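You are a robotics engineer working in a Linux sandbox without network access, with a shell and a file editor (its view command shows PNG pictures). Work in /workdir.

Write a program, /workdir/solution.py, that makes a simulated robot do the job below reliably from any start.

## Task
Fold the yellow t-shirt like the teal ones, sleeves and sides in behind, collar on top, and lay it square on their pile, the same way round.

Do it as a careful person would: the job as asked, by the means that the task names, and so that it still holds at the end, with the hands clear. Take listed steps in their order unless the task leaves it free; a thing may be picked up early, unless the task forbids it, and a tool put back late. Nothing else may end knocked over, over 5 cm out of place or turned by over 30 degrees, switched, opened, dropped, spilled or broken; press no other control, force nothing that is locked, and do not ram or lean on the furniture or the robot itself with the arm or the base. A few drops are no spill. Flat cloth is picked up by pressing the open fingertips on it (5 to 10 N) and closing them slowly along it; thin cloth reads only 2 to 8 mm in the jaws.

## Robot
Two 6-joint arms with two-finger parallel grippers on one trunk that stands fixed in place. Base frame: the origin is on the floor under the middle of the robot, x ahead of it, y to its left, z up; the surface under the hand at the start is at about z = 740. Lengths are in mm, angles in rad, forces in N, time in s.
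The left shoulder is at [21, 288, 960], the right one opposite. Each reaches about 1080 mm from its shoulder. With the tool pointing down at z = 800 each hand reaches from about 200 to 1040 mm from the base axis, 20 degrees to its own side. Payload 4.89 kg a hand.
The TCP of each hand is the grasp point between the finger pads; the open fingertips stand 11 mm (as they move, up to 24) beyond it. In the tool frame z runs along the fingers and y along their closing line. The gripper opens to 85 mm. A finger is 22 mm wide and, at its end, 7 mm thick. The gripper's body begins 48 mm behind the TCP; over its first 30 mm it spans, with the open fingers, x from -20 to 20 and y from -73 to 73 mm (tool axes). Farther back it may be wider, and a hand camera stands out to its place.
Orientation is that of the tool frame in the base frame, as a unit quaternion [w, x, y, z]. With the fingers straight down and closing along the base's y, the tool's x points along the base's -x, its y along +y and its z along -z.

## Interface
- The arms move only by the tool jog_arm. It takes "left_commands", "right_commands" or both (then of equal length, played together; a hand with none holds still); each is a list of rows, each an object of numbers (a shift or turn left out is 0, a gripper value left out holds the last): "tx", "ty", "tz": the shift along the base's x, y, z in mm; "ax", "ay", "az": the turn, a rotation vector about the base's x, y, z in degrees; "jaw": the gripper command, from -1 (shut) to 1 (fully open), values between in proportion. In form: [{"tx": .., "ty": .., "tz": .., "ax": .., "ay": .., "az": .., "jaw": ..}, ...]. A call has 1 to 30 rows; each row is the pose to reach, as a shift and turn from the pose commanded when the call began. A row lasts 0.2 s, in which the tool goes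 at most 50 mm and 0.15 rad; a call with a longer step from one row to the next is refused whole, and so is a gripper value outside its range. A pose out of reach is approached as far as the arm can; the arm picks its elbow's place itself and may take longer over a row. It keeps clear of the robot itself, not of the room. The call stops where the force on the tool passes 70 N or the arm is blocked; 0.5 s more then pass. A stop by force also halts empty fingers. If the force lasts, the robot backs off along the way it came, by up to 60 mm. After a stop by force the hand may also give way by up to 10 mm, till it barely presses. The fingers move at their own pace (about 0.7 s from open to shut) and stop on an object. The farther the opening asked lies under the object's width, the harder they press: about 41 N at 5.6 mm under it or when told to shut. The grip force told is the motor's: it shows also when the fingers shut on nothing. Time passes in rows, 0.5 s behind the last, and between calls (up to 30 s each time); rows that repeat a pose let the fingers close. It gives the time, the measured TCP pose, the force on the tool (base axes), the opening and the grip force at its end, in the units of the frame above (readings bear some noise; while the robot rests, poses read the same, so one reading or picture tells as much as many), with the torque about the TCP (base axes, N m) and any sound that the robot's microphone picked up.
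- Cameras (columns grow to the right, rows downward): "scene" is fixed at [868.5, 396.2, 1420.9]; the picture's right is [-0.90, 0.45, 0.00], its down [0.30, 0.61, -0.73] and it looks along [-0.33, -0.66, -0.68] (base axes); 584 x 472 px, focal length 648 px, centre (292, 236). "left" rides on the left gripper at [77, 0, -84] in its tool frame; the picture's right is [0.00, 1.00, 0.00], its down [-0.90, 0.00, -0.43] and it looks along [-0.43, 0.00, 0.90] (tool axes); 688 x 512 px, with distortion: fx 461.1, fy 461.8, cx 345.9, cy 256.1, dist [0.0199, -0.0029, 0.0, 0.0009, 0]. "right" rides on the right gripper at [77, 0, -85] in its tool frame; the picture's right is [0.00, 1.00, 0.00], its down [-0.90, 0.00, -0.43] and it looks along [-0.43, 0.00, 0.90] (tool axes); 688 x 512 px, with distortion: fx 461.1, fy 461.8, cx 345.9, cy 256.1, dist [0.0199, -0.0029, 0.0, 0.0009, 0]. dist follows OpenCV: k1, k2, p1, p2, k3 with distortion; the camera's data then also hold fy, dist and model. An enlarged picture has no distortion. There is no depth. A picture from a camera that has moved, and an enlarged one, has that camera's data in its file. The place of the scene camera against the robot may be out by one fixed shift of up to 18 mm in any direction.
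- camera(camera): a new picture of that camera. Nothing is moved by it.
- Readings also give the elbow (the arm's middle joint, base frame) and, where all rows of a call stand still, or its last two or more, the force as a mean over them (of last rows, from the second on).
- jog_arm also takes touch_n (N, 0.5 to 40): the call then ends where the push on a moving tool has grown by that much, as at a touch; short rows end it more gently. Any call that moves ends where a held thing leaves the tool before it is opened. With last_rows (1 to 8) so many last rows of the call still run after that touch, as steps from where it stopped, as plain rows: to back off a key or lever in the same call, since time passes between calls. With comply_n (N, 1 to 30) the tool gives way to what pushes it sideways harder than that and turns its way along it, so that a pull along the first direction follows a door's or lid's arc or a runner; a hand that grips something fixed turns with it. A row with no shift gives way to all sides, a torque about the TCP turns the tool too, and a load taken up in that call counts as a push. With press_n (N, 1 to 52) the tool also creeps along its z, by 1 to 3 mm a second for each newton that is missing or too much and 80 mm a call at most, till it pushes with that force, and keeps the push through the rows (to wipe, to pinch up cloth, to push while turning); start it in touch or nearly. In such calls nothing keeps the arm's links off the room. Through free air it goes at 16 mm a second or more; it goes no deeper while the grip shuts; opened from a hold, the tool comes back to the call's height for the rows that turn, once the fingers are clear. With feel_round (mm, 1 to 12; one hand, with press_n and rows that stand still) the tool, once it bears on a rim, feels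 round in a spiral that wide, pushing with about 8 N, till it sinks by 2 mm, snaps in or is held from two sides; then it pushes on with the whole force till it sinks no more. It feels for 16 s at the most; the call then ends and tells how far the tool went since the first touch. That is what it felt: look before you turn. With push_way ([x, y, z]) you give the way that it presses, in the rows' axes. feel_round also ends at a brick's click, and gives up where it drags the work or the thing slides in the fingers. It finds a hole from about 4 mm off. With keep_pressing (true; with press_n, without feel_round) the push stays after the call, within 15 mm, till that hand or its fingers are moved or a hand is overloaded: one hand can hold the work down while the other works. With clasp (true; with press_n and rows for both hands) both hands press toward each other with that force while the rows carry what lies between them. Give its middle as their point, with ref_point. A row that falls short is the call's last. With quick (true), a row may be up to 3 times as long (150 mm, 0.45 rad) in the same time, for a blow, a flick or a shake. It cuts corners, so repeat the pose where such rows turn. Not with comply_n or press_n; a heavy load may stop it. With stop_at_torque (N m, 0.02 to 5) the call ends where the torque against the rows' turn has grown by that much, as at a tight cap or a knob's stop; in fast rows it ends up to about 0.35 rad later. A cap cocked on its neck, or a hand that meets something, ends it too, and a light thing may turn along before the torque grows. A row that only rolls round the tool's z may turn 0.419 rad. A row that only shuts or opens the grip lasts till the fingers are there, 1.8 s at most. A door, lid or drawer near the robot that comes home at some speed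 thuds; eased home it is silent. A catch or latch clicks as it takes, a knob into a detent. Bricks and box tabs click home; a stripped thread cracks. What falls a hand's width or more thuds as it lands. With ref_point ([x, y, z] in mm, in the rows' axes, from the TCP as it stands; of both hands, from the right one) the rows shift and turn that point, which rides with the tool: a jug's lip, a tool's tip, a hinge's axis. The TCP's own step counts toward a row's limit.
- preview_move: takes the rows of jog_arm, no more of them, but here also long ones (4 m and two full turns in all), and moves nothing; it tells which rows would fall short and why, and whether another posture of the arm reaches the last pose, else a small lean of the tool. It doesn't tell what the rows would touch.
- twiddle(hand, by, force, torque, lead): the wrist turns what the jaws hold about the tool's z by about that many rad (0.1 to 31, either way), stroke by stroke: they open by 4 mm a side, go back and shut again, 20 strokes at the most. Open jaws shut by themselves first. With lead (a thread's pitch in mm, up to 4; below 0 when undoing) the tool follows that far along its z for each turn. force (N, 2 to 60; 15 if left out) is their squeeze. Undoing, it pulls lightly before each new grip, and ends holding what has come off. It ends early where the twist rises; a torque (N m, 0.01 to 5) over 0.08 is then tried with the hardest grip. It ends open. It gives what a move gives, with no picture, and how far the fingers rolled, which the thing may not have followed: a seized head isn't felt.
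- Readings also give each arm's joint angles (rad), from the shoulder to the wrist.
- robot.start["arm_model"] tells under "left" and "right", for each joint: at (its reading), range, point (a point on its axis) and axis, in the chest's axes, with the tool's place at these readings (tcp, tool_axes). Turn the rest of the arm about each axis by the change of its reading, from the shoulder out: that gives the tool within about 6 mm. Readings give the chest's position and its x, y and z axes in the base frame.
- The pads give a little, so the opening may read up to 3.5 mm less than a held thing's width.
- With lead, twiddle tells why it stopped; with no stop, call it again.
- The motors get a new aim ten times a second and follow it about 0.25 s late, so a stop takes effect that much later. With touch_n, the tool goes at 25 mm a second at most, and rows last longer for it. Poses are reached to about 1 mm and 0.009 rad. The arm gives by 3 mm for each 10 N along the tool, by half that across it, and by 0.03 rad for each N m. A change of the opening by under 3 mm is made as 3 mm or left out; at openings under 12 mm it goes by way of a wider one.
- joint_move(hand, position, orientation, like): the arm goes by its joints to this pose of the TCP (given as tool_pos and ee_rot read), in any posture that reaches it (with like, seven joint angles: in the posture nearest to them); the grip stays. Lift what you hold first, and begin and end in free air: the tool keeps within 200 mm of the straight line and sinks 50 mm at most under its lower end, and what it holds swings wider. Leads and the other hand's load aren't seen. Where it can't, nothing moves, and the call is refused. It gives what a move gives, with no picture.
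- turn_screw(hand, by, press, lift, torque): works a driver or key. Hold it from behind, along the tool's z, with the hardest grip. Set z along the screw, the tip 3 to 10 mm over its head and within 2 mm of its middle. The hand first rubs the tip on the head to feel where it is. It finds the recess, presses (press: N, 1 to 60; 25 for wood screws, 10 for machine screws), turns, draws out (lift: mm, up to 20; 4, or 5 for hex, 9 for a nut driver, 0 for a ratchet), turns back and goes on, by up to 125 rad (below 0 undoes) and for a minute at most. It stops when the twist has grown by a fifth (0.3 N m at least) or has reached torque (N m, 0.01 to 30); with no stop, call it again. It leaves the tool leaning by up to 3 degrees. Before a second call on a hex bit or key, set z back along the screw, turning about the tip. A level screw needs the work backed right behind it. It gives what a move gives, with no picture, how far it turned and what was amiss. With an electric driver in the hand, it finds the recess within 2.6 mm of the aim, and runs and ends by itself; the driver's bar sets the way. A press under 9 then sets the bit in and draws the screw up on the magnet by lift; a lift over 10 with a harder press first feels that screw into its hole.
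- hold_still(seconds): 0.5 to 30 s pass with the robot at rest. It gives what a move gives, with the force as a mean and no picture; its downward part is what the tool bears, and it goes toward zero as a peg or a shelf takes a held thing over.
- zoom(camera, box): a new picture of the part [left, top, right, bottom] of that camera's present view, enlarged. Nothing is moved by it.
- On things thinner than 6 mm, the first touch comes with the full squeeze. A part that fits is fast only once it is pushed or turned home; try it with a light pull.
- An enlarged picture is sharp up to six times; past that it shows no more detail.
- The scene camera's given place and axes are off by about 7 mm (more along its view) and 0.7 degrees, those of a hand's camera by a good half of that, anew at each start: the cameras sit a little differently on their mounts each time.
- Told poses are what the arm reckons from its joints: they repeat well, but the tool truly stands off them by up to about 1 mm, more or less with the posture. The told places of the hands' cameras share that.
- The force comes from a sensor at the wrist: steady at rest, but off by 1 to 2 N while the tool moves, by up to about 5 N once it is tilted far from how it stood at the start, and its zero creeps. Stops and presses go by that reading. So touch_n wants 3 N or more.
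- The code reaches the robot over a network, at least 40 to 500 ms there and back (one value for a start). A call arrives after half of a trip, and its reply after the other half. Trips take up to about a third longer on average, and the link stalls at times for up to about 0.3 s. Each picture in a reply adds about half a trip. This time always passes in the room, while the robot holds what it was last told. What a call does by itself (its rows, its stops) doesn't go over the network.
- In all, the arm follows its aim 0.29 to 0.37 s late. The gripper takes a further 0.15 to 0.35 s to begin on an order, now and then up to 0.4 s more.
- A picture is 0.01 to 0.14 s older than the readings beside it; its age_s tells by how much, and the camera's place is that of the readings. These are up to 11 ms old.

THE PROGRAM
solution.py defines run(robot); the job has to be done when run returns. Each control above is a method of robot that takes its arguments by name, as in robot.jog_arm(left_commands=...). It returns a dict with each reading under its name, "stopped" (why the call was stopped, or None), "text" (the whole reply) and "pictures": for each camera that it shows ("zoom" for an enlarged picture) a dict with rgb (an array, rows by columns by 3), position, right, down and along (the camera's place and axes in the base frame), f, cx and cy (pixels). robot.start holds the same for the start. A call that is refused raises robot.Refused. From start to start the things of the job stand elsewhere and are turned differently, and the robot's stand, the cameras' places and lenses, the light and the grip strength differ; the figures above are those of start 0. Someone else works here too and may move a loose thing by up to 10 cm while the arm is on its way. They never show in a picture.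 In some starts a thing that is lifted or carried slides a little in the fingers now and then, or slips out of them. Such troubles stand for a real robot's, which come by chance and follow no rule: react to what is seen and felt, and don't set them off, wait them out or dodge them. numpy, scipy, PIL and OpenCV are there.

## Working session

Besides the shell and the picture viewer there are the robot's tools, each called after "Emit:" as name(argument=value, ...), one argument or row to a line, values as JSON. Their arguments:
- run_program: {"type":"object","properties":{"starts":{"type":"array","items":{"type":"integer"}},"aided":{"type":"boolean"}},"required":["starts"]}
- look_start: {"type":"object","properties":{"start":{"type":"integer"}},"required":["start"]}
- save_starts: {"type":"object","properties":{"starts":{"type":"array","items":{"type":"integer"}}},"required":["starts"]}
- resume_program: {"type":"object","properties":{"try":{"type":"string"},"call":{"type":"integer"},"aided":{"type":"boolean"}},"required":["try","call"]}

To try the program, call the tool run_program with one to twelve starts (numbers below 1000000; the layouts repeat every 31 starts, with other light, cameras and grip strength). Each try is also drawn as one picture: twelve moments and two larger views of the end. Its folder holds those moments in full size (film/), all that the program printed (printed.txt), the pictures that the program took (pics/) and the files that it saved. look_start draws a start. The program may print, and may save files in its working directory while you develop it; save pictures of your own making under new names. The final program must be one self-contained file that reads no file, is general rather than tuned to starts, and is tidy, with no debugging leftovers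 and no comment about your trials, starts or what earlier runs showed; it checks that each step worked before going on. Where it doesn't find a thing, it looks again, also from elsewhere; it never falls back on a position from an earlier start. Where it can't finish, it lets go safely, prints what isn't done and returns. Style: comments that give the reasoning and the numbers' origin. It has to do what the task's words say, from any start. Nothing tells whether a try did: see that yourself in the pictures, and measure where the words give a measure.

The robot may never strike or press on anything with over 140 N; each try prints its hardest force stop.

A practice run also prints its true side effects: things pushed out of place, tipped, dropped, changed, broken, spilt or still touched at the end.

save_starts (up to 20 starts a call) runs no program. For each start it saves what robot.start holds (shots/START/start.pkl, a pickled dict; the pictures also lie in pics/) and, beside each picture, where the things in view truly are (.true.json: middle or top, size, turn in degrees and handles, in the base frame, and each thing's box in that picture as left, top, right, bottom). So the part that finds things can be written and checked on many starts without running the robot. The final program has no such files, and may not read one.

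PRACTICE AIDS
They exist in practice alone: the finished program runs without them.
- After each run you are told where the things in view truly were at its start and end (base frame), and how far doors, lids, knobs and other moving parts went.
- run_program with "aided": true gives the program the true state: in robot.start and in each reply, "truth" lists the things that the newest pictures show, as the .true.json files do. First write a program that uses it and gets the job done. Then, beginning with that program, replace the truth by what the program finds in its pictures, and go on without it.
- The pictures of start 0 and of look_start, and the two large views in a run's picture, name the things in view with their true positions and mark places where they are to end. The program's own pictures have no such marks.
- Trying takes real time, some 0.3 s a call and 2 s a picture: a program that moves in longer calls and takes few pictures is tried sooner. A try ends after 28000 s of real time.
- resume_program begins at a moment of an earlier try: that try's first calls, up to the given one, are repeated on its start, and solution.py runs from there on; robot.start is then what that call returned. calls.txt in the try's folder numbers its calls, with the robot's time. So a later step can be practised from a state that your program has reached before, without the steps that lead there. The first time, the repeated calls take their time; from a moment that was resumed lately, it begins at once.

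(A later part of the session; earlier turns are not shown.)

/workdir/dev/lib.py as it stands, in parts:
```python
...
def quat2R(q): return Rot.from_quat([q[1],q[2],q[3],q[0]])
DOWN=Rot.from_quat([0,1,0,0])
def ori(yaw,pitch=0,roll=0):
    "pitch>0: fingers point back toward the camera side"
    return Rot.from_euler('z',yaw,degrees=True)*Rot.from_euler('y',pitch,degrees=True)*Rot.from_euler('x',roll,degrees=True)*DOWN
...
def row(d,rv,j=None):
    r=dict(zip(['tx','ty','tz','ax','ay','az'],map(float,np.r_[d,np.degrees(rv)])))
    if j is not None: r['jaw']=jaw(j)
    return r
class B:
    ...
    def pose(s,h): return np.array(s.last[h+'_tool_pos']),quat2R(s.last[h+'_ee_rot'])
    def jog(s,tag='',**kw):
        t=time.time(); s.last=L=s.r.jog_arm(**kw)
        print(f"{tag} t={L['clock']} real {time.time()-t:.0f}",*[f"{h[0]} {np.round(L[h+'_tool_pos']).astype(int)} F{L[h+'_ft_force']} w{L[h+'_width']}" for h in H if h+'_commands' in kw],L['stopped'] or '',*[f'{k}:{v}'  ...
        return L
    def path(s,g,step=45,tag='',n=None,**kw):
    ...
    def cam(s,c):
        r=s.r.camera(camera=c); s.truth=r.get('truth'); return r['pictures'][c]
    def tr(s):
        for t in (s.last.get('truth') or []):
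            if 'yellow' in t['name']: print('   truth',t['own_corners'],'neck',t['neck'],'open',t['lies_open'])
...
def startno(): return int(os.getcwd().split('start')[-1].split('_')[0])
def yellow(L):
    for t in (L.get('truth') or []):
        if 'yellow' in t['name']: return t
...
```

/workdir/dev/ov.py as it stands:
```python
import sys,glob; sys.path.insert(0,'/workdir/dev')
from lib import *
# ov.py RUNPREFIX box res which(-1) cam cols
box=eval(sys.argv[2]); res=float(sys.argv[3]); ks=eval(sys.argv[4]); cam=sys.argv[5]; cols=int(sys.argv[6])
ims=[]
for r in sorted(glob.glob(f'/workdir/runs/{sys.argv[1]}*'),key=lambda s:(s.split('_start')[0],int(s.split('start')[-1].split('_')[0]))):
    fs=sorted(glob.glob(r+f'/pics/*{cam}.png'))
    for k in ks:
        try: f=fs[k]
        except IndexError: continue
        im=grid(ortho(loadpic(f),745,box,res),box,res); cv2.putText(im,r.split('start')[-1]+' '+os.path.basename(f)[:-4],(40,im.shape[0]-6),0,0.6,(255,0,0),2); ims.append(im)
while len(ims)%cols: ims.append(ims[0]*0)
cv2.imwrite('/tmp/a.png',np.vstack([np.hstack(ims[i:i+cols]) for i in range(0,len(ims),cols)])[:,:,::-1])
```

View /tmp/a.png

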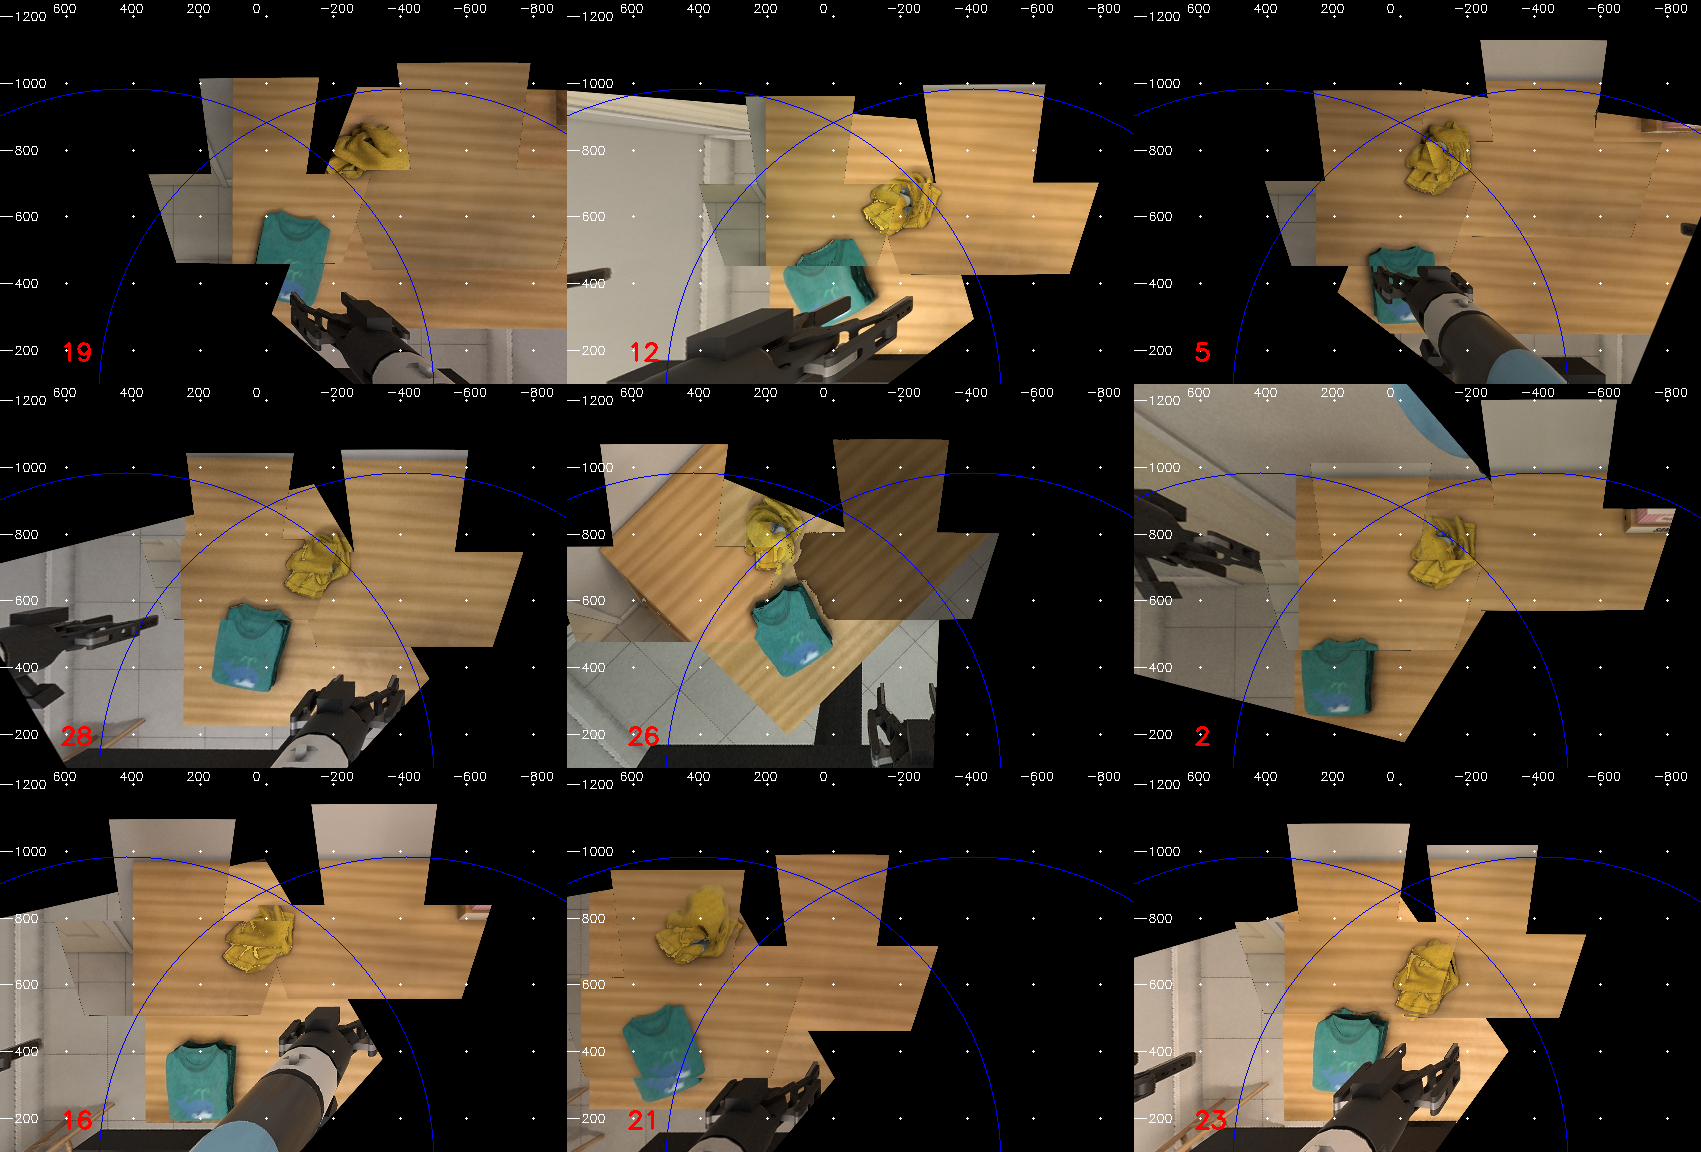

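```bash
cd /workdir; cat >> dev/lib.py <<'E'
BASE={'left':np.array([60,420,960.]),'right':np.array([60,-420,960.])}; INW={'left':-1,'right':1}
UP=np.array([0,0,1.])
def unit(a): return np.array([np.cos(np.radians(a)),np.sin(np.radians(a)),0])
def arm(h,p,R):
    "returns slack (mm to full stretch), capsules"
    p=np.asarray(p,float); M=R.as_matrix(); z=M[:,2]; w2=p-242*z; d=w2-BASE[h]; r=max(np.hypot(*d[:2]),135)
    a=np.arctan2(d[1],d[0])-INW[h]*np.arcsin(134/r); f=np.array([np.cos(a),np.sin(a),0]); n=INW[h]*np.array([-f[1],f[0],0])
    a5=np.cross(np.array([-f[1],f[0],0]),-z); a5/=np.linalg.norm(a5)+1e-9
    w1=w2-100*a5; e=w1-BASE[h]; u,v=e@f,e[2]; D=np.hypot(u,v); Dc=min(D,816.9)
    b=np.arctan2(v,u)+np.arccos(np.clip((425**2+Dc**2-392**2)/(2*425*Dc),-1,1)); el=BASE[h]+425*(np.cos(b)*f+np.sin(b)*UP)
    caps=[(BASE[h]+138*n,el+138*n,58),(el+170*n,el-30*n,60),(el+7*n,w1-127*n,45),(w1-170*n,w1,45),(w1-50*a5,w2,45),(w2-50*z,p-70*z,45),(p-60*z-45*M[:,1],p-60*z+45*M[:,1],28),(p-60*z,p+15*z,22),(p-110*z-50*M[:,0],p-110*z+90*M[:,0],28)]
    return 817-D,caps
def gap(c1,c2):
    t=np.linspace(0,1,14)[:,None]
    P=[np.array([a+(b-a)*t for a,b,r in c]) for c in (c1,c2)]; r=[np.array([x[2] for x in c]) for c in (c1,c2)]
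    D=np.linalg.norm(P[0][:,None,:,None]-P[1][None,:,None,:],axis=-1).min((2,3))-r[0][:,None]-r[1][None]
    return D.min()
def lean(h,p,R,margin=20,axis=None):
    "tilt outward as little as reach needs"
    d=np.asarray(p,float)-BASE[h]; d[2]=0; d/=np.linalg.norm(d); ax=np.cross(d,UP)
    if axis is not None: ax=axis*np.sign(axis@ax)
    for t in range(0,70,2):
        Q=Rot.from_rotvec(ax*np.radians(t))*R
        if arm(h,p,Q)[0]>margin: break
    return Q
E
python3 - <<'E'
import sys; sys.path.insert(0,'/workdir/dev')
from lib import *
for h,p in (('left',[543.2,138,1030.8]),('right',[562.9,-243.4,1014.9])):
    s,c=arm(h,p,DOWN); print(s,[np.round(x[1]) for x in c[:5]])
print(arm('left',[634,191.3,1260.7],quat2R([-0.182,0,0.983,-0.002]))[0])
for L,R in [([360,-290,770],[780,-400,770]),([400,-200,1100],[820,-310,1100]),([750,-290,770],[455,-200,770]),([383,-487,770],[720,-500,770]),([600,-200,770],[600,-350,770]),([642,-100,770],[494,-126,770])]:
    a=arm('left',L,lean('left',L,DOWN)); b=arm('right',R,lean('right',R,DOWN)); print(L,R,round(gap(a[1],b[1])))
E
```

```text
274.5453699739779 [array([  84.,  269., 1380.]), array([ 132.,  430., 1380.]), array([ 483.,  288., 1273.]), array([ 447.,  166., 1273.]), array([ 543.,  138., 1273.])]
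306.0087388539557 [array([  93., -279., 1383.]), array([ 107., -446., 1383.]), array([ 474., -378., 1257.]), array([ 463., -252., 1257.]), array([ 563., -243., 1257.])]
0.41320026127004894
[360, -290, 770] [780, -400, 770] 24
[400, -200, 1100] [820, -310, 1100] -16
[750, -290, 770] [455, -200, 770] 37
[383, -487, 770] [720, -500, 770] 46
[600, -200, 770] [600, -350, 770] 4
[642, -100, 770] [494, -126, 770] -29
```

```bash
cd /workdir; cat >> dev/lib.py <<'E'
def P(p,z): return np.array([p[0],p[1],z],float)
class X(B):
    def __init__(s,robot):
        super().__init__(robot); s.yaw={h:0 for h in H}
    def go(s,step=45,tag='',**g):
        "hand -> list of (pos, yaw or None, width)"
        kw={k:g.pop(k) for k in list(g) if k not in H}; G={}
        for h in g:
            G[h]=[]
            for w in g[h]:
                w=tuple(w)+(None,)*(3-len(w)); R=w[1]
                if not isinstance(R,Rot):
                    if R is not None: s.yaw[h]=R
                    R=lean(h,w[0],ori(s.yaw[h]))
                G[h].append((w[0],R,w[2]))
        return s.path(G,step,tag,**kw)
    def grab(s,w0=30,n=2,f=7,**g):
        G={}
        for h,(p,yaw) in g.items():
            s.yaw[h]=yaw; R=lean(h,P(p,768),ori(yaw),axis=unit(yaw+90)); z=R.apply([0,0,1]); tip=P(p,746+11*np.sqrt(1-z[2]**2))-23*z
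            G[h]=[(tip+[0,0,50],R,w0),(tip,R)]
        s.path(G,[50,30],'to')
        c={h+'_commands':[row(np.zeros(3),np.zeros(3),w) for w in [w0]*2+list(np.linspace(w0,0,n+1)[1:])] for h in g}
        return s.jog('pinch',press_n=f,**c)
    def drop(s,hands=H,w=30,up=90):
        s.path({h:[(None,None,w),(s.pose(h)[0]+[0,0,up],)] for h in hands},tag='drop')
    def look(s,x=640,y=-300,away=(500,150,950)):
        g=dict(right=[([x,y,1250],ori(0,15),85)])
        if away is not None: g['left']=[(away,0)]
        s.go(step=50,tag='look',**g); s.cam('right'); s.last['truth']=s.truth; s.tr()
        t=yellow(s.last); return np.array(t['own_corners'])
    def own(s): s.tr(); return np.array(yellow(s.last)['own_corners'])
E
cat > solution.py <<'E'
import sys; sys.path.insert(0,'/workdir/dev')
from lib import *
def lay(b,end,th,L,half,z0=0):
    "both hands, travelling along th, ending at end"
    u,v=unit(th),unit(th+90)
    if v[1]<0: v=-v
    yaw=np.degrees(np.arctan2(v[1],v[0]))-90
    W=[P(end,770+L)-u*(L+40),P(end,740+L)-u*(L-10),P(end,785)-u*25,P(end,772)]
    return dict(left=[(w+half*v,) for w in W],right=[(w-half*v,) for w in W])
def arc(p,q,h,z1=778):
    return [(P(p+(q-p)*t,768+h*k+(z1-768)*t),) for t,k in ((0.15,0.6),(0.5,1),(0.85,0.6),(1,0))]
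def frame(c):
    v=c[1]-c[0]; v[2]=0; v/=np.linalg.norm(v); o=(c[0]+c[1])/2; u=np.cross(v,UP)
    if u@(c[2]+c[3]-2*o)<0: u=-u
    return o,u,v
def mirror(p,o,v):
    d=(p-o)@v; return p-2*(d-np.sign(d)*97)*v
def run(robot):
    b=X(robot); V=startno()//31; print('variant',V)
    b.grab(left=([790,8],-45),right=([872,-198],10),n=1 if V in(2,4) else 2)
    th={1:0,2:0,3:25,4:145,5:0,6:0}[V]; end={1:[780,-275],2:[780,-275],3:[760,-240],4:[540,-190],5:[800,-270],6:[780,-275]}[V]
    g=lay(b,end,th,320,226)
    g['left'].insert(0,([760,0,900],)); g['right'].insert(0,([820,-240,900],))
    r=th if th<90 else th-180
    g['left'][1]+=(-25+r,); g['right'][1]+=(10+r,)
    b.go(step=45,tag='lay1',**g)
    if V in(3,4):
        b.drop(['right']); c=b.own()
        b.grab(right=(c[1],th if V==3 else th-180))
    else:
        b.drop(); c=b.own()
        yl,yr=(0,0) if V!=2 else (-90,90)
        b.grab(left=(c[1],yl),right=(c[0],yr),n=1 if V==2 else 2)
        th2=180 if V!=5 else 210; end=[400,-275] if V!=5 else [430,-400]
        g=lay(b,end,th2,410,143)
        g['left'][0]+=(yl+th2-180,); g['right'][0]+=(yr+th2-180,)
        b.go(step=45,tag='lay2',**g); b.cam('scene')
        if V==2:
            c=b.own(); o,u,v=frame(c)
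            for h,k in (('left',1),('right',0)):
                p=b.pose(h)[0]; b.go(step=25,tag='hemfold',**{h:arc(p,mirror(p,o,v),45)}); b.drop([h])
                b.go(**{h:[(P(p,900),)]})
        else: b.drop()
        c=b.look() if V!=5 else b.look(640,-320)
        if V in (1,2,6):
            if V!=2: o,u,v=frame(c)
            order={1:[3,1,0,2],2:[3,2],6:[]}[V]
            for k in order:
                h='right' if k in(0,3,2) else 'left'; p=c[k].copy(); q=mirror(c0[k],o,v) if k!=order[0] else mirror(p,o,v)
                if k==order[0]: c0=c.copy()
                b.grab(**{h:(p,0)})
                b.go(step=30,tag='fold%d'%k,**{h:arc(p,q,0.36*np.linalg.norm(p-q))}); b.drop([h]); c=b.look()
            if V==6:
                for k,h in ((1,'left'),(0,'right')):
                    p=c[k]+u*150+v*(5 if k else -5); q=mirror(p,o,v)
                    b.grab(**{h:(p,0)}); b.go(step=30,tag='fold%d'%k,**{h:arc(p,q,0.4*np.linalg.norm(p-q))}); b.drop([h]); b.look()
            return
        b.grab(left=(c[2],10),right=(c[1],30))
    # side hold
    u=unit(100); w=unit(190); C=np.array([630,-270,0]); cuff=C+130*u+245*w; hem=C-195*u+145*w
    S=[(470,440),(420,410),(125,115),(30,25),(0,2)]
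    g=dict(left=[(P(cuff-w*a,770+z),) for a,z in S],right=[(P(hem-w*max(a-100,0),770+max(z-100,2)),) for a,z in S])
    g['left'][0]+=(b.yaw['left']+(100-(25 if V==3 else 145 if V==4 else 30))*0.5,); g['right'][0]+=(10,)
    b.go(step=45,tag='lay3',**g); b.cam('scene'); b.tr()
    if V==5:
        c=b.own(); o,u,v=frame(c); p=b.pose('left')[0]; q=b.pose('right')[0]
        b.go(step=25,tag='fold',left=arc(p,mirror(p,o,v),125),right=arc(q,mirror(q,o,v),45))
    b.drop(); b.look(660,-270)
E
```

```text
(no output)
```

Emit:
run_program(
  starts=[31,62,93,124,155,186],
  aided=true,
)

```text
start 31: the program ran to its end; ended at 106 s after 35 calls; force stops 0; side effects: none; picture: runs/007_start31/film.png
truly, at the start (base frame, mm): yellow t-shirt middle [828.0, -100.0, 772.0], its own corners (two of the hem, then the upper outer ends) [[907.0, -106.0, 741.0], [834.0, -104.0, 741.0], [792.0, 5.0, 741.0], [871.0, -184.0, 741.0]], the middle of its top edge [748.0, -66.0, 745.0], 21% lying open; folded teal t-shirt middle [634.0, 206.0, 771.0], turned -97.0 degrees; folded teal t-shirt middle [640.0, 200.0, 750.0], turned -99.0 degrees
truly, at the end (base frame, mm): yellow t-shirt middle [625.0, -267.0, 749.0], its own corners (two of the hem, then the upper outer ends) [[399.0, -324.0, 751.0], [409.0, -231.0, 757.0], [702.0, -213.0, 749.0], [726.0, -337.0, 773.0]], the middle of its top edge [820.0, -254.0, 742.0], 54% lying open; folded teal t-shirt middle [634.0, 206.0, 771.0], turned -97.0 degrees; folded teal t-shirt middle [640.0, 200.0, 750.0], turned -99.0 degrees
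, 1.9, 6.0] w4.1 
lay2 t=34.7 real 41 l [ 400 -132  768] F[0.8, -0.6, 0.4] w3.5 r [ 400 -418  770] F[0.8, -0.4, 1.3] w1.9 
drop t=37.8 real 11 l [ 400 -132  859] F[0.3, -0.9, -0.4] w29.7 r [ 400 -418  859] F[-0.1, 0.0, 0.3] w30.0 
look t=41.5 real 4 l [500 150 949] F[0.7, -0.9, -0.5] w29.7 r [ 639 -300 1250] F[-0.9, 0.5, 0.3] w85.3 
   truth [[401.0, -420.0, 743.0], [403.0, -123.0, 742.0], [704.0, -122.0, 747.0], [710.0, -444.0, 741.0]] neck [823.0, -253.0, 742.0] open 0.91
to t=45.8 real 13 r [ 711 -443  769] F[-0.5, -0.7, 2.0] w30.0 
pinch t=52.8 real 56 r [ 711 -443  768] F[-1.0, 1.4, 7.1] w6.5 
fold3 t=55.3 real 19 r [ 711 -298  776] F[-0.5, -0.9, 1.0] w2.7 
drop t=57.0 real 10 r [ 711 -298  865] F[0.4, -0.3, -0.4] w29.7 
look t=59.7 real 4 l [500 150 951] F[0.1, -0.9, -0.2] w29.7 r [ 639 -300 1250] F[-0.5, 0.2, 0.7] w85.3 
   truth [[401.0, -343.0, 749.0], [404.0, -122.0, 742.0], [704.0, -122.0, 747.0], [729.0, -338.0, 773.0]] neck [822.0, -255.0, 742.0] open 0.75
to t=62.6 real 3 l [ 404 -122  769] F[0.0, -0.1, -0.5] w29.7 
pinch t=69.3 real 38 l [ 405 -124  766] F[-0.5, -1.7, 8.1] w5.7 
fold1 t=71.3 real 12 l [ 401 -224  774] F[0.4, 0.2, 0.1] w3.2 
drop t=73.3 real 17 l [ 402 -225  865] F[0.0, -1.2, -0.3] w30.0 
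look t=75.8 real 3 l [499 151 949] F[-0.4, -0.4, -0.3] w30.0 r [ 640 -300 1250] F[-0.9, 0.3, 0.5] w85.3 
   truth [[396.0, -340.0, 749.0], [402.0, -218.0, 753.0], [691.0, -133.0, 747.0], [726.0, -337.0, 773.0]] neck [819.0, -252.0, 742.0] open 0.66
to t=79.2 real 11 r [ 397 -340  770] F[0.5, -0.2, 1.7] w30.0 
pinch t=82.0 real 44 r [ 397 -340  768] F[0.3, -1.0, 6.5] w2.4 
fold0 t=83.6 real 25 r [ 401 -317  776] F[-0.1, -0.9, 0.9] w1.9 
drop t=85.6 real 23 r [ 401 -317  866] F[0.0, -0.9, 0.3] w30.0 
look t=88.5 real 3 l [500 149 950] F[-0.3, -0.8, 0.0] w30.0 r [ 640 -300 1250] F[-0.8, 0.2, 0.5] w84.8 
   truth [[400.0, -320.0, 752.0], [404.0, -219.0, 753.0], [691.0, -133.0, 747.0], [726.0, -337.0, 773.0]] neck [819.0, -252.0, 742.0] open 0.64
to t=92.0 real 10 r [ 690 -133  770] F[-0.2, -0.9, 1.5] w30.0 
pinch t=99.0 real 119 r [ 691 -133  768] F[-0.8, -0.1, 6.9] w6.8 
fold2 t=101.0 real 27 r [ 703 -231  776] F[-0.3, 0.8, 2.8] w4.1 
drop t=102.8 real 23 r [ 703 -232  864] F[0.2, -0.5, 0.3] w30.0 
look t=105.3 real 2 l [500 151 950] F[-0.1, -0.9, -0.4] w30.0 r [ 640 -300 1251] F[-1.3, 0.4, 0.9] w84.8 
   truth [[399.0, -324.0, 751.0], [409.0, -231.0, 757.0], [702.0, -213.0, 749.0], [726.0, -337.0, 773.0]] neck [820.0, -254.0, 742.0] open 0.54

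start 62: the program ran to its end; ended at 79 s after 28 calls; force stops 0; side effects: none; picture: runs/007_start62/film.png
truly, at the start (base frame, mm): yellow t-shirt middle [828.0, -100.0, 772.0], its own corners (two of the hem, then the upper outer ends) [[907.0, -106.0, 741.0], [834.0, -104.0, 741.0], [792.0, 5.0, 741.0], [871.0, -184.0, 741.0]], the middle of its top edge [748.0, -66.0, 745.0], 21% lying open; folded teal t-shirt middle [634.0, 206.0, 771.0], turned -97.0 degrees; folded teal t-shirt middle [640.0, 200.0, 750.0], turned -99.0 degrees
truly, at the end (base frame, mm): yellow t-shirt middle [610.0, -271.0, 749.0], its own corners (two of the hem, then the upper outer ends) [[401.0, -312.0, 763.0], [403.0, -223.0, 768.0], [678.0, -206.0, 759.0], [680.0, -287.0, 758.0]], the middle of its top edge [805.0, -268.0, 742.0], 54% lying open; folded teal t-shirt middle [634.0, 206.0, 771.0], turned -97.0 degrees; folded teal t-shirt middle [640.0, 200.0, 750.0], turned -99.0 degrees
8] F[-0.7, -0.8, 6.4] w3.2 r [ 872 -198  767] F[-1.1, 1.6, 7.1] w2.5 
lay1 t=11.8 real 98 l [779 -49 769] F[-1.2, -0.8, 2.1] w3.2 r [ 779 -501  768] F[-1.4, 0.6, 1.2] w2.5 
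drop t=14.1 real 19 l [779 -48 857] F[0.4, 0.0, -0.3] w30.5 r [ 780 -502  858] F[0.4, 0.4, -0.6] w30.5 
   truth [[482.0, -405.0, 747.0], [514.0, -95.0, 742.0], [781.0, -56.0, 756.0], [769.0, -486.0, 741.0]] neck [696.0, -270.0, 746.0] open 0.69
to t=17.4 real 7 l [514 -95 770] F[-0.3, -0.4, 0.1] w30.5 r [ 482 -405  769] F[0.1, 0.8, 0.1] w30.5 
pinch t=19.9 real 18 l [515 -95 766] F[-0.7, 0.8, 8.7] w2.0 r [ 483 -405  766] F[-0.6, -0.3, 7.2] w2.0 
lay2 t=26.4 real 43 l [ 400 -132  768] F[0.8, 0.1, 0.6] w1.5 r [ 400 -418  770] F[-0.1, 0.7, -0.2] w2.0 
   truth [[399.0, -414.0, 749.0], [399.0, -135.0, 749.0], [697.0, -105.0, 749.0], [708.0, -473.0, 749.0]] neck [817.0, -263.0, 742.0] open 0.91
hemfold t=29.3 real 17 l [ 399 -222  778] F[0.0, 0.1, 0.3] w1.5 
drop t=31.4 real 12 l [ 400 -222  868] F[0.2, -0.2, -0.1] w29.5 
 t=33.1 real 9 l [ 399 -132  900] F[0.0, 0.0, 0.0] w29.5 
hemfold t=35.6 real 13 r [ 399 -326  778] F[0.2, 0.1, 0.1] w2.0 
drop t=37.7 real 12 r [ 399 -325  868] F[-0.4, 0.2, -1.4] w30.0 
 t=39.3 real 3 r [ 400 -418  900] F[0.0, 0.6, -1.0] w30.0 
look t=42.7 real 4 l [500 150 950] F[-0.1, -0.1, 0.1] w29.5 r [ 640 -300 1250] F[-0.9, -0.1, -0.3] w85.2 
   truth [[400.0, -319.0, 767.0], [401.0, -221.0, 764.0], [675.0, -115.0, 748.0], [680.0, -470.0, 749.0]] neck [805.0, -267.0, 742.0] open 0.74
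to t=46.4 real 8 r [ 680 -471  770] F[0.8, 0.2, 1.1] w30.0 
pinch t=53.3 real 64 r [ 680 -470  770] F[0.5, 2.4, 7.1] w6.8 
fold3 t=56.2 real 23 r [ 680 -273  776] F[0.0, -0.7, 1.6] w2.8 
drop t=58.3 real 17 r [ 680 -273  865] F[-0.1, 0.3, -1.3] w30.0 
look t=60.9 real 7 l [500 150 950] F[0.1, -0.4, 0.5] w29.5 r [ 640 -300 1250] F[-0.4, 0.4, -0.5] w85.2 
   truth [[401.0, -312.0, 763.0], [401.0, -221.0, 764.0], [675.0, -115.0, 748.0], [680.0, -287.0, 758.0]] neck [804.0, -267.0, 742.0] open 0.62
to t=64.6 real 6 r [ 675 -115  769] F[-0.4, 0.8, 1.4] w30.0 
pinch t=71.9 real 53 r [ 675 -115  768] F[0.0, -1.5, 6.0] w6.5 
fold2 t=74.4 real 51 r [ 674 -240  775] F[0.0, 0.8, 0.4] w4.0 
drop t=76.3 real 33 r [ 674 -240  864] F[0.5, 0.3, -0.6] w30.0 
look t=78.8 real 10 l [500 150 950] F[-0.2, 0.0, 0.0] w29.5 r [ 640 -300 1250] F[0.2, 0.2, -0.9] w85.2 
   truth [[401.0, -312.0, 763.0], [403.0, -223.0, 768.0], [678.0, -206.0, 759.0], [680.0, -287.0, 758.0]] neck [805.0, -268.0, 742.0] open 0.54

start 93: the program ran to its end; ended at 35 s after 11 calls; force stops 0; side effects: none; picture: runs/007_start93/film.png
truly, at the start (base frame, mm): yellow t-shirt middle [828.0, -100.0, 772.0], its own corners (two of the hem, then the upper outer ends) [[907.0, -106.0, 741.0], [834.0, -104.0, 741.0], [792.0, 5.0, 741.0], [871.0, -184.0, 741.0]], the middle of its top edge [748.0, -66.0, 745.0], 21% lying open; folded teal t-shirt middle [634.0, 206.0, 771.0], turned -97.0 degrees; folded teal t-shirt middle [640.0, 200.0, 750.0], turned -99.0 degrees
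truly, at the end (base frame, mm): yellow t-shirt middle [590.0, -264.0, 748.0], its own corners (two of the hem, then the upper outer ends) [[801.0, -401.0, 742.0], [507.0, -491.0, 747.0], [382.0, -199.0, 751.0], [787.0, -143.0, 750.0]], the middle of its top edge [570.0, -262.0, 746.0], 68% lying open; folded teal t-shirt middle [634.0, 206.0, 771.0], turned -97.0 degrees; folded teal t-shirt middle [640.0, 200.0, 750.0], turned -99.0 degrees
variant 3
to t=2.9 real 8 l [790   8 769] F[0.0, 0.3, 0.5] w30.4 r [ 872 -198  770] F[0.5, 0.3, 0.3] w30.4 
pinch t=9.8 real 118 l [790   7 768] F[-0.4, -1.7, 7.0] w4.4 r [ 872 -197  767] F[-0.7, 1.5, 7.1] w2.0 
lay1 t=16.2 real 56 l [665 -34 769] F[-0.3, -1.1, 2.0] w4.0 r [ 855 -445  768] F[-0.2, 0.6, 2.1] w2.4 
drop t=18.0 real 17 r [ 854 -446  858] F[0.1, -0.1, -0.4] w29.9 
   truth [[550.0, -475.0, 747.0], [450.0, -180.0, 742.0], [668.0, -34.0, 750.0], [834.0, -440.0, 742.0]] neck [688.0, -257.0, 748.0] open 0.69
to t=21.1 real 27 r [ 450 -180  770] F[0.2, 0.2, 0.4] w30.4 
pinch t=23.8 real 23 r [ 451 -180  766] F[0.8, -1.1, 7.5] w2.0 
lay3 t=30.4 real 48 l [ 366 -185  772] F[1.8, -1.0, 1.2] w4.0 r [ 520 -487  770] F[0.1, 1.4, 1.7] w1.5 
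   truth [[801.0, -401.0, 742.0], [521.0, -487.0, 749.0], [369.0, -182.0, 749.0], [786.0, -143.0, 749.0]] neck [568.0, -261.0, 746.0] open 0.67
drop t=32.4 real 14 l [ 366 -185  861] F[0.2, -0.2, -0.6] w29.9 r [ 520 -487  859] F[0.1, -0.1, -0.4] w29.7 
look t=35.1 real 3 l [500 150 950] F[0.0, -0.4, -0.2] w29.9 r [ 660 -269 1251] F[0.0, -0.2, -0.7] w85.1 
   truth [[801.0, -401.0, 742.0], [507.0, -491.0, 747.0], [382.0, -199.0, 751.0], [787.0, -143.0, 750.0]] neck [570.0, -262.0, 746.0] open 0.68

start 124: the program ran to its end; ended at 33 s after 11 calls; force stops 0; side effects: none; picture: runs/007_start124/film.png
truly, at the start (base frame, mm): yellow t-shirt middle [828.0, -100.0, 772.0], its own corners (two of the hem, then the upper outer ends) [[907.0, -106.0, 741.0], [834.0, -104.0, 741.0], [792.0, 5.0, 741.0], [871.0, -184.0, 741.0]], the middle of its top edge [748.0, -66.0, 745.0], 21% lying open; folded teal t-shirt middle [634.0, 206.0, 771.0], turned -97.0 degrees
truly, at the end (base frame, mm): yellow t-shirt middle [608.0, -170.0, 756.0], its own corners (two of the hem, then the upper outer ends) [[772.0, -182.0, 742.0], [629.0, -70.0, 742.0], [361.0, -195.0, 752.0], [793.0, -138.0, 742.0]], the middle of its top edge [586.0, -203.0, 741.0], 34% lying open; folded teal t-shirt middle [634.0, 206.0, 771.0], turned -97.0 degrees; folded teal t-shirt middle [640.0, 200.0, 750.0], turned -99.0 degrees
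variant 4
to t=2.9 real 10 l [790   8 769] F[1.0, -0.8, 0.1] w30.4 r [ 872 -198  769] F[0.3, -0.1, 0.5] w30.1 
pinch t=9.0 real 101 l [790   8 768] F[-1.5, -1.3, 6.7] w3.5 r [ 872 -198  766] F[0.1, 1.4, 6.8] w2.1 
lay1 t=13.5 real 50 l [ 946 -193 1068] F[-1.9, -2.7, -0.7] w3.5 r [ 705 -582 1085] F[1.0, 0.9, -0.3] w2.1  left hand out of reach, approached as far as the arm can:row 14 (row 14: joint 3 at its end (1 is at the shoulder); short by 30.0 mm and 0.105 rad)
drop t=15.5 real 18 r [ 706 -582 1175] F[-0.3, 0.1, -1.0] w30.1 
   truth [[874.0, -377.0, 748.0], [1042.0, -177.0, 761.0], [961.0, -204.0, 1063.0], [802.0, -349.0, 741.0]] neck [969.0, -212.0, 844.0] open 0.19
to t=19.5 real 30 r [1022 -166  795] F[1.0, -0.3, 0.6] w30.1  right hand out of reach, approached as far as the arm can:row 15 (row 15: joint 3 at its end (1 is at the shoulder); short by 26.0 mm and 0.0 rad)
pinch t=20.6 real 8 r [1023 -166  796] F[0.7, -0.7, 0.4] w30.1  right hand out of reach, approached as far as the arm can:row 2 (row 2: joint 3 at its end (1 is at the shoulder); short by 0.0 mm and 0.0 rad)
lay3 t=27.8 real 56 l [ 367 -186  772] F[0.4, 0.1, 0.2] w3.5 r [ 523 -489  767] F[0.2, 0.0, 0.0] w30.1 
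   truth [[772.0, -182.0, 742.0], [629.0, -70.0, 742.0], [367.0, -190.0, 753.0], [793.0, -138.0, 742.0]] neck [586.0, -203.0, 741.0] open 0.33
drop t=29.7 real 10 l [ 366 -185  862] F[0.4, 0.1, -1.3] w30.4 r [ 523 -489  856] F[-0.5, 0.2, -0.5] w30.1 
look t=32.7 real 3 l [500 150 949] F[-0.1, 0.2, -0.4] w30.4 r [ 660 -270 1250] F[-0.1, 0.5, 0.2] w85.0 
   truth [[772.0, -182.0, 742.0], [629.0, -70.0, 742.0], [361.0, -195.0, 752.0], [793.0, -138.0, 742.0]] neck [586.0, -203.0, 741.0] open 0.34

start 155: the program ran to its end; ended at 78 s after 20 calls; force stops 0; side effects: none; picture: runs/007_start155/film.png
truly, at the start (base frame, mm): yellow t-shirt middle [828.0, -99.0, 772.0], its own corners (two of the hem, then the upper outer ends) [[907.0, -106.0, 741.0], [834.0, -104.0, 741.0], [792.0, 5.0, 741.0], [872.0, -183.0, 741.0]], the middle of its top edge [748.0, -65.0, 745.0], 21% lying open; folded teal t-shirt middle [633.0, 206.0, 771.0], turned -97.0 degrees; folded teal t-shirt middle [640.0, 200.0, 750.0], turned -99.0 degrees
truly, at the end (base frame, mm): yellow t-shirt middle [604.0, -223.0, 750.0], its own corners (two of the hem, then the upper outer ends) [[780.0, -388.0, 750.0], [641.0, -397.0, 749.0], [549.0, -125.0, 749.0], [776.0, -144.0, 760.0]], the middle of its top edge [538.0, -82.0, 742.0], 53% lying open; folded teal t-shirt middle [633.0, 206.0, 771.0], turned -97.0 degrees; folded teal t-shirt middle [640.0, 200.0, 750.0], turned -99.0 degrees
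variant 5
to t=3.3 real 11 l [790   8 769] F[0.3, 0.1, 1.2] w30.4 r [ 872 -198  769] F[-0.4, 0.1, 0.2] w30.4 
pinch t=6.7 real 49 l [790   7 768] F[-0.9, -1.7, 6.4] w3.2 r [ 872 -198  766] F[0.0, -0.1, 7.3] w2.1 
lay1 t=13.5 real 93 l [800 -44 769] F[-0.7, -0.9, 1.1] w3.2 r [ 799 -496  769] F[-0.8, 1.0, 1.2] w2.1 
drop t=16.0 real 19 l [800 -43 859] F[0.3, 0.5, 0.4] w29.9 r [ 800 -496  858] F[0.0, 0.2, -0.1] w29.9 
   truth [[510.0, -390.0, 747.0], [550.0, -86.0, 742.0], [802.0, -49.0, 754.0], [788.0, -481.0, 741.0]] neck [721.0, -258.0, 746.0] open 0.68
to t=18.9 real 7 l [550 -86 769] F[0.1, 0.0, 0.5] w29.9 r [ 510 -390  770] F[0.1, -0.3, 0.7] w29.9 
pinch t=30.5 real 79 l [550 -87 766] F[0.3, -1.6, 6.2] w2.3 r [ 510 -390  766] F[-1.4, 0.5, 9.0] w1.6 
lay2 t=37.2 real 42 l [ 358 -275  769] F[0.9, 0.7, 0.3] w2.3 r [ 501 -524  770] F[0.2, 0.2, 0.7] w1.6 
drop t=40.4 real 16 l [ 358 -275  858] F[-0.3, 0.3, -0.6] w30.4 r [ 501 -524  859] F[-0.4, 0.0, -0.5] w29.7 
look t=44.4 real 5 l [500 149 950] F[0.2, -0.1, -0.1] w30.4 r [ 640 -321 1249] F[0.5, 0.2, 0.7] w84.9 
   truth [[511.0, -532.0, 751.0], [360.0, -272.0, 749.0], [612.0, -86.0, 748.0], [846.0, -406.0, 753.0]] neck [792.0, -177.0, 743.0] open 0.94
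to t=49.7 real 13 l [612 -86 770] F[0.3, -0.3, 1.3] w30.4 r [ 360 -271  769] F[-0.1, 0.1, 0.1] w29.9 
pinch t=57.9 real 78 l [613 -85 768] F[0.7, -0.6, 7.3] w7.1 r [ 360 -271  766] F[0.9, 0.9, 5.7] w2.3 
lay3 t=65.1 real 57 l [ 396 -180  793] F[2.2, -4.3, 0.5] w6.0 r [ 521 -486  769] F[-0.9, 4.0, 1.2] w2.3 
lay3 t=66.5 real 14 l [ 368 -186  772] F[3.9, -4.6, 2.5] w6.4 r [ 521 -486  769] F[-2.4, 4.7, 0.9] w2.3 
   truth [[789.0, -386.0, 745.0], [522.0, -485.0, 755.0], [396.0, -184.0, 749.0], [775.0, -143.0, 762.0]] neck [535.0, -84.0, 742.0] open 0.79
   truth [[789.0, -386.0, 745.0], [522.0, -485.0, 755.0], [396.0, -184.0, 749.0], [775.0, -143.0, 762.0]] neck [535.0, -84.0, 742.0] open 0.79
fold t=71.7 real 96 l [ 528 -126  778] F[1.1, -5.2, 2.3] w6.0 r [ 610 -453  778] F[-2.0, 4.7, 0.0] w2.3 
drop t=74.5 real 55 l [ 527 -124  866] F[-0.4, -0.2, -0.6] w29.9 r [ 609 -455  868] F[-0.2, -0.2, -1.0] w30.4 
look t=77.4 real 5 l [500 150 950] F[-0.4, 0.4, 0.7] w29.9 r [ 660 -270 1250] F[0.9, 0.4, 0.1] w85.1 
   truth [[780.0, -388.0, 750.0], [641.0, -397.0, 749.0], [549.0, -125.0, 749.0], [776.0, -144.0, 760.0]] neck [538.0, -82.0, 742.0] open 0.53

start 186: the program ran to its end; ended at 70 s after 23 calls; force stops 0; side effects: none; picture: runs/007_start186/film.png
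truly, at the start (base frame, mm): yellow t-shirt middle [828.0, -100.0, 772.0], its own corners (two of the hem, then the upper outer ends) [[907.0, -106.0, 741.0], [834.0, -104.0, 741.0], [792.0, 5.0, 741.0], [871.0, -184.0, 741.0]], the middle of its top edge [748.0, -66.0, 745.0], 21% lying open; folded teal t-shirt middle [634.0, 206.0, 771.0], turned -97.0 degrees; folded teal t-shirt middle [640.0, 200.0, 750.0], turned -99.0 degrees
truly, at the end (base frame, mm): yellow t-shirt middle [628.0, -283.0, 746.0], its own corners (two of the hem, then the upper outer ends) [[405.0, -436.0, 750.0], [446.0, -152.0, 747.0], [694.0, -160.0, 745.0], [725.0, -485.0, 741.0]], the middle of its top edge [826.0, -256.0, 742.0], 79% lying open; folded teal t-shirt middle [634.0, 206.0, 771.0], turned -97.0 degrees; folded teal t-shirt middle [640.0, 200.0, 750.0], turned -99.0 degrees
variant 6
to t=3.0 real 10 l [790   8 770] F[0.0, -0.4, 0.5] w29.5 r [ 872 -198  769] F[-0.7, -0.4, 0.4] w30.1 
pinch t=10.6 real 123 l [790   8 768] F[-0.2, -1.6, 6.2] w5.2 r [ 873 -197  766] F[-1.2, 1.8, 7.2] w3.6 
lay1 t=17.1 real 57 l [780 -48 769] F[-1.5, -1.0, 3.9] w3.2 r [ 779 -501  769] F[-1.3, 0.8, 0.2] w2.3 
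drop t=19.4 real 19 l [780 -49 857] F[-0.2, -0.4, -0.1] w30.4 r [ 779 -502  858] F[-1.0, -0.5, -0.4] w30.4 
   truth [[484.0, -398.0, 749.0], [521.0, -94.0, 742.0], [773.0, -55.0, 755.0], [770.0, -488.0, 741.0]] neck [700.0, -267.0, 746.0] open 0.69
to t=22.1 real 9 l [521 -94 770] F[-0.5, -0.2, 0.3] w30.4 r [ 484 -398  769] F[-0.2, 0.6, -0.3] w30.4 
pinch t=25.5 real 22 l [521 -95 766] F[-1.5, -1.9, 8.9] w2.0 r [ 484 -398  766] F[-1.8, 0.2, 7.3] w2.0 
lay2 t=32.2 real 37 l [ 400 -131  769] F[-0.4, -0.3, 0.5] w2.0 r [ 399 -419  769] F[0.6, 0.0, -0.6] w2.0 
drop t=34.6 real 12 l [ 400 -131  859] F[-0.3, 0.0, -0.8] w30.1 r [ 400 -419  859] F[-1.1, 0.0, -0.1] w30.1 
look t=37.7 real 3 l [500 150 949] F[0.4, -0.5, 0.5] w30.1 r [ 640 -299 1250] F[-1.2, -1.4, -0.3] w85.1 
   truth [[405.0, -428.0, 752.0], [404.0, -129.0, 749.0], [718.0, -123.0, 745.0], [727.0, -486.0, 741.0]] neck [830.0, -259.0, 743.0] open 0.94
to t=41.0 real 3 l [ 554 -124  770] F[-0.6, -0.3, 0.7] w30.1 
pinch t=47.9 real 45 l [ 554 -125  766] F[-0.9, -1.9, 8.2] w5.2 
fold1 t=50.4 real 28 l [ 554 -238  774] F[-0.1, 0.0, 1.3] w4.3 
drop t=52.6 real 13 l [ 554 -238  864] F[0.6, -0.8, -0.1] w30.4 
look t=55.5 real 2 l [500 150 950] F[-0.1, -0.5, -0.1] w30.4 r [ 640 -300 1250] F[0.3, 0.1, 0.0] w85.1 
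   truth [[405.0, -424.0, 752.0], [446.0, -145.0, 747.0], [695.0, -160.0, 745.0], [725.0, -485.0, 742.0]] neck [827.0, -254.0, 742.0] open 0.78
to t=59.3 real 5 r [ 554 -432  769] F[-0.9, 0.8, 0.4] w30.4 
pinch t=62.1 real 19 r [ 554 -433  766] F[-1.5, 0.4, 6.1] w0.0 
fold0 t=64.7 real 9 r [ 555 -317  775] F[-1.1, 0.1, 0.1] w0.0 
drop t=66.9 real 2 r [ 554 -317  865] F[-0.4, -0.3, -0.6] w30.1 
look t=69.6 real 2 l [501 151 950] F[-0.7, -0.4, 0.0] w30.4 r [ 640 -301 1251] F[-1.2, -0.2, 0.1] w85.1 
   truth [[405.0, -436.0, 750.0], [446.0, -152.0, 747.0], [694.0, -160.0, 745.0], [725.0, -485.0, 741.0]] neck [826.0, -256.0, 742.0] open 0.79
```

```bash
ls /workdir/runs
```

```text
002_start1
004_start0
005_start0
006_start31
006_start62
006_start93
007_start124
007_start155
007_start186
007_start31
007_start62
007_start93
```

```bash
cd /workdir; python3 dev/ov.py 007 "(330,900,-580,-10)" 1.5 "[1,2,3,4,5]" right 5
```

```text
(no output)
```

View /tmp/a.png

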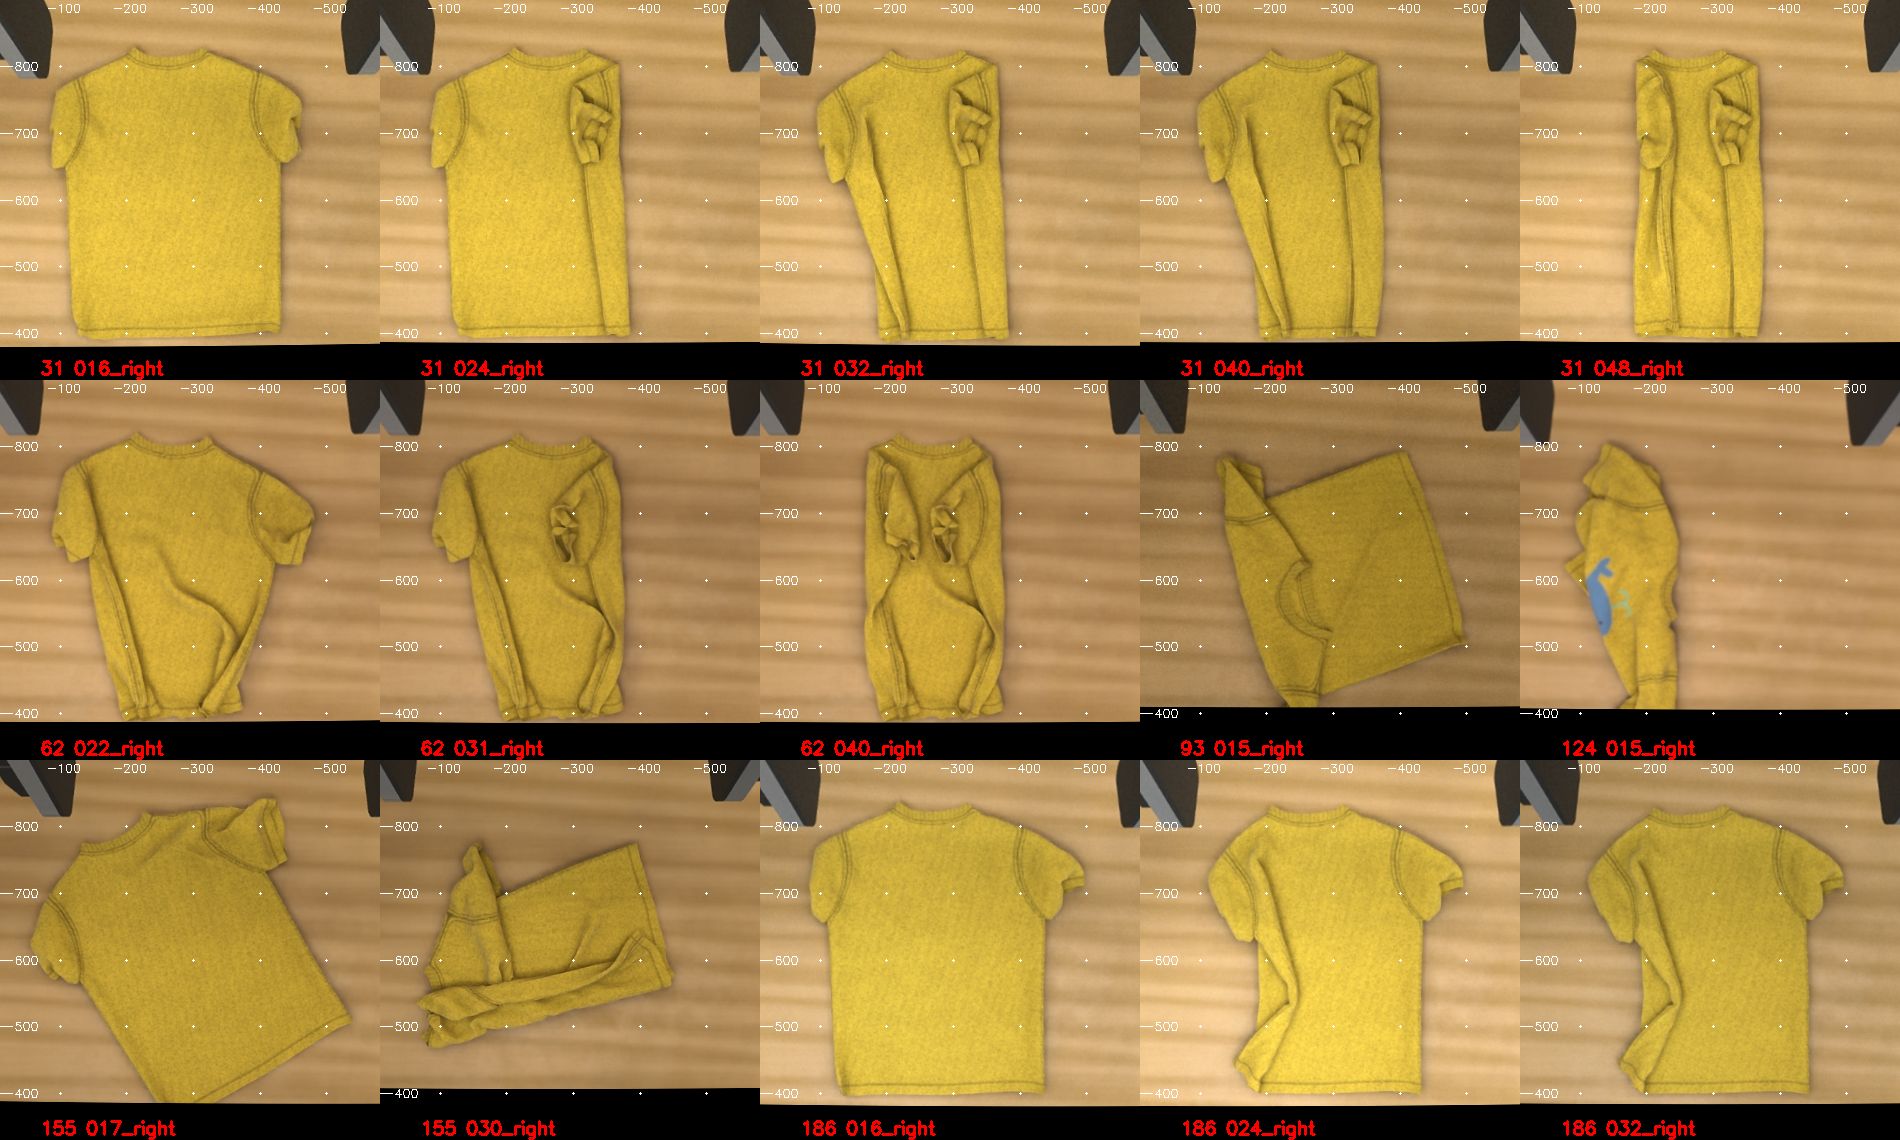

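```bash
cd /workdir; cat > /tmp/m4.py <<'E'
import sys; sys.path.insert(0,'/workdir/dev')
from lib import *
im=np.full((700,1400,3),255,np.uint8)
rs=np.random.RandomState(0)
for s in range(31):
    d=pickle.load(open(f'shots/{s}/start.pkl','rb'))
    for c in ['scene','right','left']:
        rgb=cv2.GaussianBlur(d['pictures'][c]['rgb'].astype(np.float32),(0,0),1.2); L=np.log(rgb+4)
        a=L[...,1]-L[...,0]; b=L[...,2]-L[...,1]
        ok=rgb.max(2)>45
        warm=ok&(b<-0.25)&(a<-0.05)
        a0,b0=np.median(a[warm]),np.median(b[warm])
        i=rs.choice(np.flatnonzero(ok),2500)
        for k,(oa,ob) in enumerate([(0,0),(a0+0.3,b0+0.55)]):
            x=(350+(a.ravel()[i]-oa)*400).astype(int).clip(0,699)+700*k; y=(150-(b.ravel()[i]-ob)*300).astype(int).clip(0,699)
            im[y,x]=rgb.reshape(-1,3)[i]
for k in (0,1):
    for t in np.arange(-0.8,0.9,0.2): cv2.putText(im,f'{t:.1f}',(int(340+t*400)+700*k,690),0,0.4,(0,0,0))
    for t in np.arange(-1.6,0.5,0.2): cv2.putText(im,f'{t:.1f}',(700*k,int(154-t*300)),0,0.4,(0,0,0))
cv2.imwrite('/tmp/a.png',im[:,:,::-1])
E
python3 /tmp/m4.py
```

```text
(no output)
```

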